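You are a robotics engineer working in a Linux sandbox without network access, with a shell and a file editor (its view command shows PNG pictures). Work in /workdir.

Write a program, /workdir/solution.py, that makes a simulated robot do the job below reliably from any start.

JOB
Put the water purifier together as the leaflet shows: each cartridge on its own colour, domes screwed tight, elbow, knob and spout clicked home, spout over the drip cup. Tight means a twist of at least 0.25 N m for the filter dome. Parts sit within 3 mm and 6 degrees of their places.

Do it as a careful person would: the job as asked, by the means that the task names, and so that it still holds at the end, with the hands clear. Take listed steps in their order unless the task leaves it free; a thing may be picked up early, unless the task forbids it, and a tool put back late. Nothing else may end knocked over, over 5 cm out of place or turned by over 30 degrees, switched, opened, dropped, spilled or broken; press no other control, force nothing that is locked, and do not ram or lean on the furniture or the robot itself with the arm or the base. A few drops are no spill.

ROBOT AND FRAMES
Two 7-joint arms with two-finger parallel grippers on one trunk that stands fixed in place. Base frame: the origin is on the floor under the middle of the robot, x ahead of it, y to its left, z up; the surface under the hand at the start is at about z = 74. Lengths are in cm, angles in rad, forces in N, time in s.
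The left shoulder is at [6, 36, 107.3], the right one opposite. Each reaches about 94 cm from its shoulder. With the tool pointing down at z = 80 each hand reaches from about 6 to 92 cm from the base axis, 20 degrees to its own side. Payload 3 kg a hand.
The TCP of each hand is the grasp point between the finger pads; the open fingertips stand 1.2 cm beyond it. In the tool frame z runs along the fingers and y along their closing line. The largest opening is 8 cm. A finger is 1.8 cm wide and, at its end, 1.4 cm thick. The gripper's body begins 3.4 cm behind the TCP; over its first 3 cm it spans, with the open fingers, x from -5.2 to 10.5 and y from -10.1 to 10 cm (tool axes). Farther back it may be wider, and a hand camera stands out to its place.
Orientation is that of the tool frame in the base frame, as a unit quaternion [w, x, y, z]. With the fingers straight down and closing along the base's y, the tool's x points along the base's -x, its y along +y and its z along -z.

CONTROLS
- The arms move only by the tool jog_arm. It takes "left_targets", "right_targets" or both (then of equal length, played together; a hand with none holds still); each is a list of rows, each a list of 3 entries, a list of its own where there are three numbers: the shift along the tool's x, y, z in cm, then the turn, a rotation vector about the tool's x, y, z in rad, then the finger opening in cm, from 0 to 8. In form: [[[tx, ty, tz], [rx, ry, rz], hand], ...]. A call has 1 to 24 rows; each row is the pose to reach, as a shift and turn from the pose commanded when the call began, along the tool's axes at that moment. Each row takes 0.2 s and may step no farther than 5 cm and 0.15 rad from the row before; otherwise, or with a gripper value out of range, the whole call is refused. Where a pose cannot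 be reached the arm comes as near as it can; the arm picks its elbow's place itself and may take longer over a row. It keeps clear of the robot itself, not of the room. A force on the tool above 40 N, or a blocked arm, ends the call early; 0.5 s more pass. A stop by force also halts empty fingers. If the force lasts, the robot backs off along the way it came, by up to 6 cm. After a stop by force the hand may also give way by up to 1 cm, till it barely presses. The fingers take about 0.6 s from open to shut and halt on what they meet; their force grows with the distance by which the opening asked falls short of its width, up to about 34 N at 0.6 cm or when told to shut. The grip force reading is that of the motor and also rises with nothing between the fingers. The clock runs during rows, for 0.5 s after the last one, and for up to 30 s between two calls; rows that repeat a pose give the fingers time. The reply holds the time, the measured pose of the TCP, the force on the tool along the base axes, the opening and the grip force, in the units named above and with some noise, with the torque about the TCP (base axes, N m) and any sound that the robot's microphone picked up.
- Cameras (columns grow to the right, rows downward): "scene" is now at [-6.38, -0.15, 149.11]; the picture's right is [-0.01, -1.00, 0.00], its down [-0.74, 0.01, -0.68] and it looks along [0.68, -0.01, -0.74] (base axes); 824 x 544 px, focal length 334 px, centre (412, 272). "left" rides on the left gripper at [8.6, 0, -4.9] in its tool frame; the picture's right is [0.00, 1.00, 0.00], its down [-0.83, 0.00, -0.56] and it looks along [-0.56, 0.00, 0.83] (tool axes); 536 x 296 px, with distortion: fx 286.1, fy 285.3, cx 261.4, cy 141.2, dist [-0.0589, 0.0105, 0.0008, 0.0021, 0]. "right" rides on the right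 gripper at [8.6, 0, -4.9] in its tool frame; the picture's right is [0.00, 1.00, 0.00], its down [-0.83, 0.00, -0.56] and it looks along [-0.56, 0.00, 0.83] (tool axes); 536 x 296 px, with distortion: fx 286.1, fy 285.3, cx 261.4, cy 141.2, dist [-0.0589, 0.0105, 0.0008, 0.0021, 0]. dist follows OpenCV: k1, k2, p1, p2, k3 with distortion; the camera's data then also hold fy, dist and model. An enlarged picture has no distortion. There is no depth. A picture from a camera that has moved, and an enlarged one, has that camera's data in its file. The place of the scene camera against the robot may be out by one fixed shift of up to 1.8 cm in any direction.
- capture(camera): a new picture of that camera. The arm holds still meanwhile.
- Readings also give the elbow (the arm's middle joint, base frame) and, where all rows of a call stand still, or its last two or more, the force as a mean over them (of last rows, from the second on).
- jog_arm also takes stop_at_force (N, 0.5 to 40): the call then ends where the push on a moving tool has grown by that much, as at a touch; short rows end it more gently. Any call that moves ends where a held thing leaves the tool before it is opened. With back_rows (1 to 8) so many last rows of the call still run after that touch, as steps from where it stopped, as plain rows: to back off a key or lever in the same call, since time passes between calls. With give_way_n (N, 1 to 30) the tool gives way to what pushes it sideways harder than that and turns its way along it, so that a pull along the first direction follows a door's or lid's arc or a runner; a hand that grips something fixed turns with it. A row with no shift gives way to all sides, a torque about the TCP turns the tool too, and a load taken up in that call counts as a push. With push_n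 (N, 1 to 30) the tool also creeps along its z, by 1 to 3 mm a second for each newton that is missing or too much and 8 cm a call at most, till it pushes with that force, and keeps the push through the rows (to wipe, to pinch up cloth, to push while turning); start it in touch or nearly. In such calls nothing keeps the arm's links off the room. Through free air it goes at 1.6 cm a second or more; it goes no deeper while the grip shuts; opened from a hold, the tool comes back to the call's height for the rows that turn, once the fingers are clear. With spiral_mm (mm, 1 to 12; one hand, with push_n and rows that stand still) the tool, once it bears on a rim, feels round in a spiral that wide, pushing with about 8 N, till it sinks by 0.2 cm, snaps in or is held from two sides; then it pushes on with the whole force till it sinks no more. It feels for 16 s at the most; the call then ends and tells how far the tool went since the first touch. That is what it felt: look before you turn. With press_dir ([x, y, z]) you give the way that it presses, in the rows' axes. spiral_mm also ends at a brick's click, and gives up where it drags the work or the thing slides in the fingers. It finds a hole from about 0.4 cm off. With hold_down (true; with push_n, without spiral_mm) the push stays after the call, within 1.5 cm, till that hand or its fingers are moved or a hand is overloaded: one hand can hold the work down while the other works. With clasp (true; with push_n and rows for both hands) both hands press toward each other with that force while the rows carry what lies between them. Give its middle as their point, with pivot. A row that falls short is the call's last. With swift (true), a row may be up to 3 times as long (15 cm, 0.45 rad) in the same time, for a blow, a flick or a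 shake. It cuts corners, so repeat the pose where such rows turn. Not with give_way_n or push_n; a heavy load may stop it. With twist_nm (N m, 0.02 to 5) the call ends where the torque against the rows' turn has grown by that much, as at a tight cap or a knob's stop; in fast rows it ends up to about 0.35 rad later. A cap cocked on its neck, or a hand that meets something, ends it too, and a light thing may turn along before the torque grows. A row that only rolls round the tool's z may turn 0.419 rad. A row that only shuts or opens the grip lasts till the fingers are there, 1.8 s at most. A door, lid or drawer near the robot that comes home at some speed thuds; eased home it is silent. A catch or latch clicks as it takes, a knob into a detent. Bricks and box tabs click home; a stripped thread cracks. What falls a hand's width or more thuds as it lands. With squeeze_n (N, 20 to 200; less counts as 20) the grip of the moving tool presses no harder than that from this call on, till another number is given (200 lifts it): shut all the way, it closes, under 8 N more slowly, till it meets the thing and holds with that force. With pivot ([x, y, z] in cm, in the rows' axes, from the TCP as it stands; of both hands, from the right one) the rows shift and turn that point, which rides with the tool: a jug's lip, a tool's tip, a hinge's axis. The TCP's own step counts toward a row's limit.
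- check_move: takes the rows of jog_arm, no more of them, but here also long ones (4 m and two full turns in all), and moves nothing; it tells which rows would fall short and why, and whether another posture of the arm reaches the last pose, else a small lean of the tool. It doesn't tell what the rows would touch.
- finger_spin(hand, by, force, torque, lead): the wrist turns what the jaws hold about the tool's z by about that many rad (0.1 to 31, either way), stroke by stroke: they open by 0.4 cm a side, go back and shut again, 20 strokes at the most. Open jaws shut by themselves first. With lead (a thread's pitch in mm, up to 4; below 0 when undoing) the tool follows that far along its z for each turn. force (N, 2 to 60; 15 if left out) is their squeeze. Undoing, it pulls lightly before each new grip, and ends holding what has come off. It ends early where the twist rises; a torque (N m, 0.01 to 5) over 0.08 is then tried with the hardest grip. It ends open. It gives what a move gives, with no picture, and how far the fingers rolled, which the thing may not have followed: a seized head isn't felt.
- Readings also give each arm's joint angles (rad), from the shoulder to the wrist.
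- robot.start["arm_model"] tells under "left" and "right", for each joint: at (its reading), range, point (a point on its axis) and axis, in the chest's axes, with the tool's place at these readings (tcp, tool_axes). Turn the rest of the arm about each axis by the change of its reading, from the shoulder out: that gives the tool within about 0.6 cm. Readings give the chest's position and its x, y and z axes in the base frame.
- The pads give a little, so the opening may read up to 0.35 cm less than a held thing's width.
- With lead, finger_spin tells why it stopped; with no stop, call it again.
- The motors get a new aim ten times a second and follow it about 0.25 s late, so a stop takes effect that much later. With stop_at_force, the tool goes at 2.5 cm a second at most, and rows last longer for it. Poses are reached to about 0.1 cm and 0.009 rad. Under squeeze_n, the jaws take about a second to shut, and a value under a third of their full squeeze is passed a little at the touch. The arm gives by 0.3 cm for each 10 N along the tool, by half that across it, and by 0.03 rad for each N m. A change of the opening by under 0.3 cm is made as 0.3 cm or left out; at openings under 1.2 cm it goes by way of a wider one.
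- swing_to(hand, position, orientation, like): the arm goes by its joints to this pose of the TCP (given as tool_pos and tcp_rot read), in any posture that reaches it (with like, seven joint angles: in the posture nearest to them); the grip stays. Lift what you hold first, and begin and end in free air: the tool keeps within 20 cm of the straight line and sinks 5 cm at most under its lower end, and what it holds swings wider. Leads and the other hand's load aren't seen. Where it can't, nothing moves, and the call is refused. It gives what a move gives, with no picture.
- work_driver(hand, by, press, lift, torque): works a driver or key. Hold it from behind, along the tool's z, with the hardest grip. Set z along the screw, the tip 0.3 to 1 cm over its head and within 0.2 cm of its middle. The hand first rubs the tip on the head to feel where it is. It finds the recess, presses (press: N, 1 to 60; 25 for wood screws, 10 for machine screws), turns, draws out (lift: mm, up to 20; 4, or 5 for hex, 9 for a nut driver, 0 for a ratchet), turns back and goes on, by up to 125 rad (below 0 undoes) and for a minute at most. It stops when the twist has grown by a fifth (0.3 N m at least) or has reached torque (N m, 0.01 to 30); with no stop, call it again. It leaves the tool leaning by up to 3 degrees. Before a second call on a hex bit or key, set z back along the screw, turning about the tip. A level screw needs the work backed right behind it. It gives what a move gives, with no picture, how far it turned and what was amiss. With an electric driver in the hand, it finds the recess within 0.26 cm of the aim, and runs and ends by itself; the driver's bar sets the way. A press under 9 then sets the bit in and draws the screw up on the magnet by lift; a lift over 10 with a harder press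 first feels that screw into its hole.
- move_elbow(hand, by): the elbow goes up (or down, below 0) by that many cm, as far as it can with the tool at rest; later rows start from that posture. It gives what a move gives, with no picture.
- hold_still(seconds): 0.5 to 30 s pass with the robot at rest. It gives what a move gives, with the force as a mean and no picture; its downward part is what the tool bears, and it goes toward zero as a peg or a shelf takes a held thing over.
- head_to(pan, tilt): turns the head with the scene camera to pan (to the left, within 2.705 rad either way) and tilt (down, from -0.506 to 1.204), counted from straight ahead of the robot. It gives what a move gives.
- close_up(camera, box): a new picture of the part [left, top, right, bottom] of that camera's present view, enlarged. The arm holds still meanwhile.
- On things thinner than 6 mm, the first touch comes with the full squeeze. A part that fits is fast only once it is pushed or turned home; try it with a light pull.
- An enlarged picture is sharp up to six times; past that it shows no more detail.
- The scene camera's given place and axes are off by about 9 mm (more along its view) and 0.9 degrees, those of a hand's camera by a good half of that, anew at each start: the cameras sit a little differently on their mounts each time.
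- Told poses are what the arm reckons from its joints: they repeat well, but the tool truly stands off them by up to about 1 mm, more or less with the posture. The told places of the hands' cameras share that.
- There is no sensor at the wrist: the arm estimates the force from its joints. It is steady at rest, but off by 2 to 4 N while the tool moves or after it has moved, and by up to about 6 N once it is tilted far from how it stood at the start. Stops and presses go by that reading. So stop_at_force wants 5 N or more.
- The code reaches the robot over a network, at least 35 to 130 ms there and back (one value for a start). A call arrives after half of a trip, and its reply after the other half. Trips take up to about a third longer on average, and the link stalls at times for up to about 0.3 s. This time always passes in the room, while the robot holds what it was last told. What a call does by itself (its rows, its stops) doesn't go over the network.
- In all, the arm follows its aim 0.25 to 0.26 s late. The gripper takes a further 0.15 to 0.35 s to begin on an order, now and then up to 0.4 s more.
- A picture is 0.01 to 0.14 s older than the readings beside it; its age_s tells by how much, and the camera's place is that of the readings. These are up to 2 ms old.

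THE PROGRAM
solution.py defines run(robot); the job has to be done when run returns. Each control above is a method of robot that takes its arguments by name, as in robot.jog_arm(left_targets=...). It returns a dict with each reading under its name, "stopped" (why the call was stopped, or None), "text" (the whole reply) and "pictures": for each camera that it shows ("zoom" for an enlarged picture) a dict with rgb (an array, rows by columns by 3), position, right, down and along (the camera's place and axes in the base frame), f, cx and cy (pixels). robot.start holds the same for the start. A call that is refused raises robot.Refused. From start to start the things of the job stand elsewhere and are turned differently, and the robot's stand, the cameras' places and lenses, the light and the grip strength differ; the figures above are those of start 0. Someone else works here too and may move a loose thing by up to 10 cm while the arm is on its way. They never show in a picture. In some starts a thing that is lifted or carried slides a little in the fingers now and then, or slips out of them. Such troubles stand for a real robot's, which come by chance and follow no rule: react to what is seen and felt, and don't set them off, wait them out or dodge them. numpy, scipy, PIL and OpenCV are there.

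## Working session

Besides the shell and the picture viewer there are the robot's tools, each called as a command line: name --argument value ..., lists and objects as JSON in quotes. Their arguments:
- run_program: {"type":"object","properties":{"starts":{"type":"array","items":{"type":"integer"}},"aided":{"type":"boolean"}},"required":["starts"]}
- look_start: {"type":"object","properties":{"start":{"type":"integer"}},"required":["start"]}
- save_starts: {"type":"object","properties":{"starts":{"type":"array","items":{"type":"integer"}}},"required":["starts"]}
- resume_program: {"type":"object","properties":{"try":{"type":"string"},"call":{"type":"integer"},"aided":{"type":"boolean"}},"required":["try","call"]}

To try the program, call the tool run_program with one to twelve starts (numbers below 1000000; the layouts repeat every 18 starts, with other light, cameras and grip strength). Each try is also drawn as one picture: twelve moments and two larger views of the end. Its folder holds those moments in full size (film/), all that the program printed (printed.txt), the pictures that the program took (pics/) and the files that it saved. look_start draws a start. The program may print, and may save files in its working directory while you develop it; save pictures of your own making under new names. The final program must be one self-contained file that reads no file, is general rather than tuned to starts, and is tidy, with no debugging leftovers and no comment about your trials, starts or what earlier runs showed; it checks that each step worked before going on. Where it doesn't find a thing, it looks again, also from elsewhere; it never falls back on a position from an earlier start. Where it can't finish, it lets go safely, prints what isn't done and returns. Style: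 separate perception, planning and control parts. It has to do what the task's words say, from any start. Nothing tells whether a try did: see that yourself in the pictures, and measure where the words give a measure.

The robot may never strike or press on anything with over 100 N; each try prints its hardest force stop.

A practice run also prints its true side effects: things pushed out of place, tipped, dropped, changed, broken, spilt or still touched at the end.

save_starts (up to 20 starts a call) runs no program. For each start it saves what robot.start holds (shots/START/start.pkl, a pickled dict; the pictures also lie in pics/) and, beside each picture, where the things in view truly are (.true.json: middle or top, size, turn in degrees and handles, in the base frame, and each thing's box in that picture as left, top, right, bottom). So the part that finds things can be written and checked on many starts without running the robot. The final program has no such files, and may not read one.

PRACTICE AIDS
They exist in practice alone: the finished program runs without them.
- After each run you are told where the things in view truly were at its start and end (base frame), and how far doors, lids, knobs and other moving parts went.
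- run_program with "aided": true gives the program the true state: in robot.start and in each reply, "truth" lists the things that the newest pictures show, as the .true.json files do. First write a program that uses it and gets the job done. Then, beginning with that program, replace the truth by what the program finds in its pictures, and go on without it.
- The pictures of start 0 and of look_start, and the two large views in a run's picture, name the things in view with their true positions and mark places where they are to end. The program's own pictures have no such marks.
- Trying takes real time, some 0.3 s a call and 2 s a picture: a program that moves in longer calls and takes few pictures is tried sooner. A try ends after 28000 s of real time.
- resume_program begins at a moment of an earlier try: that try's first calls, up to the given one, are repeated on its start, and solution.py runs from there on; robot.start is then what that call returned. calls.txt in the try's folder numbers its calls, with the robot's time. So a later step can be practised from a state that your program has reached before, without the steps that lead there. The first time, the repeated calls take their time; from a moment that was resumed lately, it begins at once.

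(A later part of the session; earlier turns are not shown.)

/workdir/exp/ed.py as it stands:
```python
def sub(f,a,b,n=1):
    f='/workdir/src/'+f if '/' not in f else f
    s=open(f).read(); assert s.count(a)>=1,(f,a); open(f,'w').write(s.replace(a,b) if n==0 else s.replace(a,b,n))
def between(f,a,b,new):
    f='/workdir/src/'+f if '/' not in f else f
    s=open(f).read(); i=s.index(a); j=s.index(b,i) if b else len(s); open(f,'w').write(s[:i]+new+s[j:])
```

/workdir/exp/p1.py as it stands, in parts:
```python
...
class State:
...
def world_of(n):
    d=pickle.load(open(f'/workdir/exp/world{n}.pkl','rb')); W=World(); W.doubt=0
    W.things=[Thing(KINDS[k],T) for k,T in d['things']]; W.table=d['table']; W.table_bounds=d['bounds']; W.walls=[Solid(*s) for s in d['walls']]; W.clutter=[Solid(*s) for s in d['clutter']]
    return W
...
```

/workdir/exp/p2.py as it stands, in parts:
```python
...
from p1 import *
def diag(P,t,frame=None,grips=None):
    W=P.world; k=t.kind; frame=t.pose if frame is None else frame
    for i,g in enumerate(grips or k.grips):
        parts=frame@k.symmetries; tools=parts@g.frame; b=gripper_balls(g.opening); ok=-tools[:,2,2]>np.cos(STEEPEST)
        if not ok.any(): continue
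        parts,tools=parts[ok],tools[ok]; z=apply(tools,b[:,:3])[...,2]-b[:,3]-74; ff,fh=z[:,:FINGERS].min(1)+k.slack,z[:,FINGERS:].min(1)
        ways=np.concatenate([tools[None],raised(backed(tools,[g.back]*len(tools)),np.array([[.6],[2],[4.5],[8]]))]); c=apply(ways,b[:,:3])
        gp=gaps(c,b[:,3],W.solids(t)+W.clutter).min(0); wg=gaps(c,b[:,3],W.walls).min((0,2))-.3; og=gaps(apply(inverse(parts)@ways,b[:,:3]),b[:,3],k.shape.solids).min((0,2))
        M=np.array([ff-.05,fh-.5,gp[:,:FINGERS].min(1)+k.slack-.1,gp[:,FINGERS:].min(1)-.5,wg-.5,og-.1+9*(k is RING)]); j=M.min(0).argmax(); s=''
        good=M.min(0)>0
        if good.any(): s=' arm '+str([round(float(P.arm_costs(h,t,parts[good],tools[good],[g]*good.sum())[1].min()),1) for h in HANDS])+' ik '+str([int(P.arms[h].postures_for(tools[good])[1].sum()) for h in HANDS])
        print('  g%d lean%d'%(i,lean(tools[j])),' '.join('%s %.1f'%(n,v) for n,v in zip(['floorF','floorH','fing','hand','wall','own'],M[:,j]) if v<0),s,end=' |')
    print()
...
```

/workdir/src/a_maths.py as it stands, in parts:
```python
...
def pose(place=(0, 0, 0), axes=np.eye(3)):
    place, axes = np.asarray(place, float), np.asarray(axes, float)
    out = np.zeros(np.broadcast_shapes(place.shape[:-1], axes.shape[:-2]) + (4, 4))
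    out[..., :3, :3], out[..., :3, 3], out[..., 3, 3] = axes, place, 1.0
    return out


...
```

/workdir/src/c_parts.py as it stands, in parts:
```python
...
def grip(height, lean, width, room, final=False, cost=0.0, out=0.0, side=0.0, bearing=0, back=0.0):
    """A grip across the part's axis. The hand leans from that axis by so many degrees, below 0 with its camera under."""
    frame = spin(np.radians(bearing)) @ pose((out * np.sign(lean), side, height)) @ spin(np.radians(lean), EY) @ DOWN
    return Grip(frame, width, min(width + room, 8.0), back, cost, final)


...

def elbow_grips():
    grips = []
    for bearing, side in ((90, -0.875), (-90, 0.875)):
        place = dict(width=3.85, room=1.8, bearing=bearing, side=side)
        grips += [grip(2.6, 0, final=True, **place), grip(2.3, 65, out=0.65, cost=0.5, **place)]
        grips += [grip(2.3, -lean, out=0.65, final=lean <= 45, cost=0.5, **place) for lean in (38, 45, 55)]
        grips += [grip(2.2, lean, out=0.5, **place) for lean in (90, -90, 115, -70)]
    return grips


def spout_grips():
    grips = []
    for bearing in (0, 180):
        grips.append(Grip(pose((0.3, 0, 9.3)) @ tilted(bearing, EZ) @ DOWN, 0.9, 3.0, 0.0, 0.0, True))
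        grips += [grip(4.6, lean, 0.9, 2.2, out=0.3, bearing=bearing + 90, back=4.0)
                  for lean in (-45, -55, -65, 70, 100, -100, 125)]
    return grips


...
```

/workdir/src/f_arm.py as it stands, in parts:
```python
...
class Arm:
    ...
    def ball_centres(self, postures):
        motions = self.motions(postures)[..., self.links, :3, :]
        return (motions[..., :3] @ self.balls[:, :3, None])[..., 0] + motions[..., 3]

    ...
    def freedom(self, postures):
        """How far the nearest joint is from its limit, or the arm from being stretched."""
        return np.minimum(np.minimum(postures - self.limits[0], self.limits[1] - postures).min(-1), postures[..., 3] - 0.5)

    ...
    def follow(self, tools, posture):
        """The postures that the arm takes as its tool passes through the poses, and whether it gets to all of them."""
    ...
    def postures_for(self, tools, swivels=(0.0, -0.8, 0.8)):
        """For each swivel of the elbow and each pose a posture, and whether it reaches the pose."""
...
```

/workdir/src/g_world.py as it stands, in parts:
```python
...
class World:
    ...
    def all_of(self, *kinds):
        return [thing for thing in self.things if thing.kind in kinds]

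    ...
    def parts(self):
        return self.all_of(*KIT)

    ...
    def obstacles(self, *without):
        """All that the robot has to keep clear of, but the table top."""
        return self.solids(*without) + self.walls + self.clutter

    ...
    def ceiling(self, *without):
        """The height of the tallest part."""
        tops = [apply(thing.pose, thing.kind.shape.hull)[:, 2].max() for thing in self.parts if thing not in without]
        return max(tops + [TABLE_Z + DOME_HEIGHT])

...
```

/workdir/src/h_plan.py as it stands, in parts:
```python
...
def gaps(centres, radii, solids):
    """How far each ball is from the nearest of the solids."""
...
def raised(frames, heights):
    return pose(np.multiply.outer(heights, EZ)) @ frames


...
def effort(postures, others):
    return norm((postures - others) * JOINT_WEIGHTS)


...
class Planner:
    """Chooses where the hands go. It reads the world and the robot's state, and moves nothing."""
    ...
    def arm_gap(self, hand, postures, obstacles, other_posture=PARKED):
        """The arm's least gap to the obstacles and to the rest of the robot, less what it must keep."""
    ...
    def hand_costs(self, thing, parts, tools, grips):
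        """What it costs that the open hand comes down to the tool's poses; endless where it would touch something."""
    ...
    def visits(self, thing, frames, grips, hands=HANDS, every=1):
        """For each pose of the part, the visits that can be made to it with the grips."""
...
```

```bash
cd /workdir/exp; python3 - <<'E'
from ed import *
sub('/workdir/exp/p2.py',"""' ik '+str([int(P.arms[h].postures_for(tools[good])[1].sum()) for h in HANDS])""","why(P,t,parts[good],tools[good])")
sub('/workdir/exp/p2.py',"def diag(","""def why(P,t,parts,tools):
    s=''
    for h in HANDS:
        arm=P.arms[h]; q,ok=arm.postures_for(tools)
        for a,b in list(zip(*np.nonzero(ok)))[:3]:
            lift=P.world.ceiling(t)+HEADROOM-74; way,r=arm.follow(raised(tools[b],np.array([0,.33,.67,1])*lift),q[a,b])
            g=gaps(arm.ball_centres(way[0]),arm.balls[:,3],P.world.obstacles(t))
            s+=' %s[r%d gap%.1f(b%d) fr%.2f j%.1f]'%(h[0],r,P.arm_gap(h,way[::3],P.world.obstacles(t)).min(),g.argmin(),arm.freedom(way).min(),effort(way[1:],way[:-1]).max())
    return s
def diag(""")
sub('/workdir/exp/p2.py',"        print('  g%d","        if M[:,j].min()>-.7: print('  g%d")
between('c_parts.py','def elbow_grips','def spout_grips','''def elbow_grips():
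    grips = []
    for (bearing, side), shy in itertools.product(((90, -0.875), (-90, 0.875)), (0, 0.3)):
        place = dict(width=3.85, room=1.4, bearing=bearing, side=side)
        grips += [grip(2.6, 0, final=True, **place)] * (not shy)
        grips += [grip(2.3, lean, out=0.7 + shy, final=lean in (-38, -45), cost=0.5 + 3 * shy, **place)
                  for lean in (65, 45, -38, -45, -55)]
        grips += [grip(2.2, lean, out=0.6 + shy, cost=3 * shy, **place) for lean in (90, -90, 115, -70)]
    return grips


''')
E
export OMP_NUM_THREADS=1 OPENBLAS_NUM_THREADS=1; python3 p2.py 4:dome 4:grid;  python3 p1.py "range(0,18,2)" > /tmp/a.txt & python3 p1.py "range(1,18,2)" > /tmp/b.txt; wait; cat /tmp/a.txt /tmp/b.txt
```

```text
4 filter dome [ 58.1 -60.   76.8] wall 4.4

4 filter dome [ 69.4 -58.5  76.8] wall 7.1
  g12 lean15   arm [inf, inf] r[r1 gap-0.1(b16) fr0.60 j0.1] r[r1 gap-5.4(b5) fr0.35 j0.1] r[r1 gap-0.1(b16) fr0.68 j0.1] |  g14 lean24 fing -0.2 hand -0.2 own -0.0  |
4 drip grid [ 41.  -58.   75.1] wall 4.4
  g2 lean12 wall -0.5  |  g4 lean25   arm [inf, inf] r[r1 gap5.2(b0) fr0.02 j0.9] r[r1 gap4.0(b15) fr0.22 j0.9] r[r1 gap3.2(b15) fr0.21 j0.9] |  g5 lean45 wall -0.4  |
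0 5s topper:FAIL(picks 0 ends 103 at [ 60. -24.  75.] tilt 43) topper:none r dome:5r0Tl0 r dome:6r30Tr0 knob:FAIL(picks 0 ends 48 at [ 70. -46.  75.] tilt 1)  elbow:FAIL(picks 0 ends 10 at [63. 11. 75.] tilt 90) spout:8r53Hr0
2 10s r dome:8r30Tr0 r dome:11r47Tr0 r dome:12r0Tl45Tr0  elbow:11r51Hr0 p grid:8r45Tr12 spout:8l44Hr0
4 6s topper:FAIL(picks 0 ends 112 at [ 50. -32.  75.] tilt 128) r dome:FAIL(picks 0 ends 23 at [ 79. -47.  77.] tilt 91) r dome:FAIL(picks 0 ends 23 at [ 58. -60.  77.] tilt 91) r dome:13r0Tr30Tr0  elbow:11r25Hr0 p grid:FAIL(picks 0 ends 33 at [ 41. -58.  75.] tilt 1) spout:14l25Tl53Hr0
6 4s r dome:FAIL(picks 0 ends 22 at [ 74. -58.  77.] tilt 91) r dome:none  elbow:12l26Hr0 p grid:FAIL(picks 0 ends 33 at [ 38. -59.  75.] tilt 1) spout:10l44Hr0
8 8s topper:FAIL(picks 0 ends 66 at [ 72. -30.  75.] tilt 2) r dome:6l20Tl0 r dome:7r19Tl0 r dome:FAIL(picks 0 ends 0 at [ 82. -29.  77.] tilt 91)  elbow:12l25Hl0 ip cup:FAIL(picks 0 ends 45 at [ 90. -15.  75.] tilt 1) spout:13l1Tr53Hr0
10 7s r dome:7r30Tr0 r dome:12r0Tr45Tr0 r dome:FAIL(picks 0 ends 22 at [ 62. -52.  77.] tilt 91) knob:9r45Tr0  elbow:FAIL(picks 0 ends 8 at [68. 14. 75.] tilt 90) spout:10l44Hr0
12 9s topper:FAIL(picks 0 ends 176 at [ 75. -36.  75.] tilt 1) r dome:FAIL(picks 2 ends 46 at [ 82. -25.  77.] tilt 91) r dome:12r0Tr30Tr0 knob:FAIL(picks 0 ends 48 at [ 66. -41.  75.] tilt 1)  elbow:17r5Tr52Hr0 spout:8r54Hr0
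14 14s g ring:FAIL(picks 0 ends 47 at [ 40. -16.  76.] tilt 1) topper:14r16Tr45Tr22 r dome:8r33Tr0 r dome:12r44Tr30Tr0 r dome:12r0Tr30Tr0  elbow:13r25Hr0 p grid:7r44Tr12 spout:10l30Hr0
16 6s topper:FAIL(picks 0 ends 120 at [ 62. -52.  75.] tilt 2) r dome:FAIL(picks 0 ends 46 at [ 89. -42.  77.] tilt 91) r dome:12r14Tr30Tr0 r dome:8r33Tr0  elbow:FAIL(picks 0 ends 10 at [63.  1. 75.] tilt 91) spout:9l44Hr0
1 6s g ring:FAIL(picks 0 ends 45 at [ 33. -24.  76.] tilt 1) r dome:9r30Tr0 r dome:12r0Tr30Tr0 r dome:FAIL(picks 0 ends 21 at [ 48. -68.  77.] tilt 91)  elbow:FAIL(picks 0 ends 4 at [60.  3. 75.] tilt 90) spout:9l44Hr0
3 6s r dome:12r15Tl30Tl0 r dome:FAIL(picks 0 ends 22 at [ 65. -41.  77.] tilt 91)  elbow:FAIL(picks 0 ends 3 at [70. -9. 75.] tilt 90) spout:12r44Hr0
5 9s r dome:8r33Tr0 r dome:12r0Tr30Tr0  elbow:17r5Tl52Hl0 spout:FAIL(picks 0 ends 2 at [64. 12. 75.] tilt 99)
7 8s r dome:7r45Tr0 r dome:8r33Tr0 r dome:14r15Tl45Tr0  elbow:FAIL(picks 0 ends 6 at [ 71. -21.  75.] tilt 90) p grid:8r44Tr0 spout:FAIL(picks 0 ends 2 at [65. 36. 75.] tilt 99)
9 6s topper:FAIL(picks 0 ends 161 at [ 80. -34.  75.] tilt 43) r dome:9r30Tl0 r dome:9r30Tl0 r dome:FAIL(picks 0 ends 22 at [ 91. -24.  77.] tilt 91)  elbow:FAIL(picks 0 ends 10 at [81. -6. 75.] tilt 90) spout:8l44Hl0
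11 3s topper:FAIL(picks 0 ends 92 at [ 75. -55.  75.] tilt 1) r dome:FAIL(picks 0 ends 22 at [ 90. -52.  77.] tilt 92)  elbow:FAIL(picks 0 ends 10 at [76. 12. 75.] tilt 90) spout:9l44Hr0
13 10s g ring:8l0Tr0 g ring:FAIL(picks 0 ends 34 at [ 34. -24.  76.] tilt 1) topper:FAIL(picks 0 ends 98 at [ 24. -38.  75.] tilt 45) r dome:13r44Tl30Tr0 r dome:13r0Tr30Tr0  elbow:17r5Tr52Hr0 ip cup:7r24 spout:10l44Hr0
15 3s topper:none r dome:FAIL(picks 0 ends 22 at [ 70. -56.  77.] tilt 91) r dome:FAIL(picks 0 ends 22 at [ 53. -61.  77.] tilt 91)  elbow:FAIL(picks 0 ends 8 at [75.  5. 75.] tilt 91) p grid:FAIL(picks 0 ends 39 at [ 36. -59.  75.] tilt 1) spout:10l34Hr0
17 6s tridge:7l21Tr20 r dome:FAIL(picks 0 ends 23 at [ 72. -44.  77.] tilt 91) r dome:14r14Tr30Tr0 r dome:FAIL(picks 0 ends 23 at [ 78. -56.  77.] tilt 91) knob:FAIL(picks 0 ends 45 at [ 47. -48.  75.] tilt 1)  elbow:11r25Hr0 spout:FAIL(picks 0 ends 2 at [69. 38. 75.] tilt 99)
```

```bash
cd /workdir/exp; export OMP_NUM_THREADS=1 OPENBLAS_NUM_THREADS=1; python3 - <<'E'
from p2 import *
W=world_of(14); P=Planner(W,State()); 
for t in W.all_of(RING):
    if not P.visits(t,t.pose[None],RING.grips)[0]: print(t.centre); diag(P,t)
W=world_of(4); P=Planner(W,State()); t=W.the(GRID); g=GRID.grips[4]; tools=t.pose@GRID.symmetries@g.frame; c=P.hand_costs(t,t.pose@GRID.symmetries,tools,[g]*24); T=tools[np.isfinite(c)][:1]
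arm=ARMS['right']; q,ok=arm.postures_for(T); print(arm.limits)
for a in range(2): print(arm.follow(raised(T[0],np.array([0,.33,.67,1])*16),q[a,0])[0])
E
```

```text
[ 40.247 -15.608  75.758]
  g0 lean0 fing -0.3  |  g1 lean0 fing -0.3  |
[[-2.862 -1.728 -2.862  0.105 -2.862 -0.576 -3.648]
 [ 2.862  1.728  2.862  3.037  2.862  3.124  2.077]]
[[ 0.372  0.53  -0.793  2.625 -0.517  0.141  2.077]
 [ 0.519  0.335 -0.968  2.665 -0.593  0.294  2.064]
 [ 0.753  0.056 -1.236  2.663 -0.805  0.542  2.077]
 [ 0.707 -0.313 -1.166  2.629 -1.012  0.893  2.077]]
[[-0.421  0.372 -0.112  2.534 -1.217  0.417  2.077]
 [-0.325  0.197 -0.188  2.612 -1.021  0.468  2.077]
 [-0.312  0.02  -0.177  2.655 -0.869  0.576  2.077]
 [-0.302 -0.134 -0.159  2.663 -0.75   0.702  2.056]]
```

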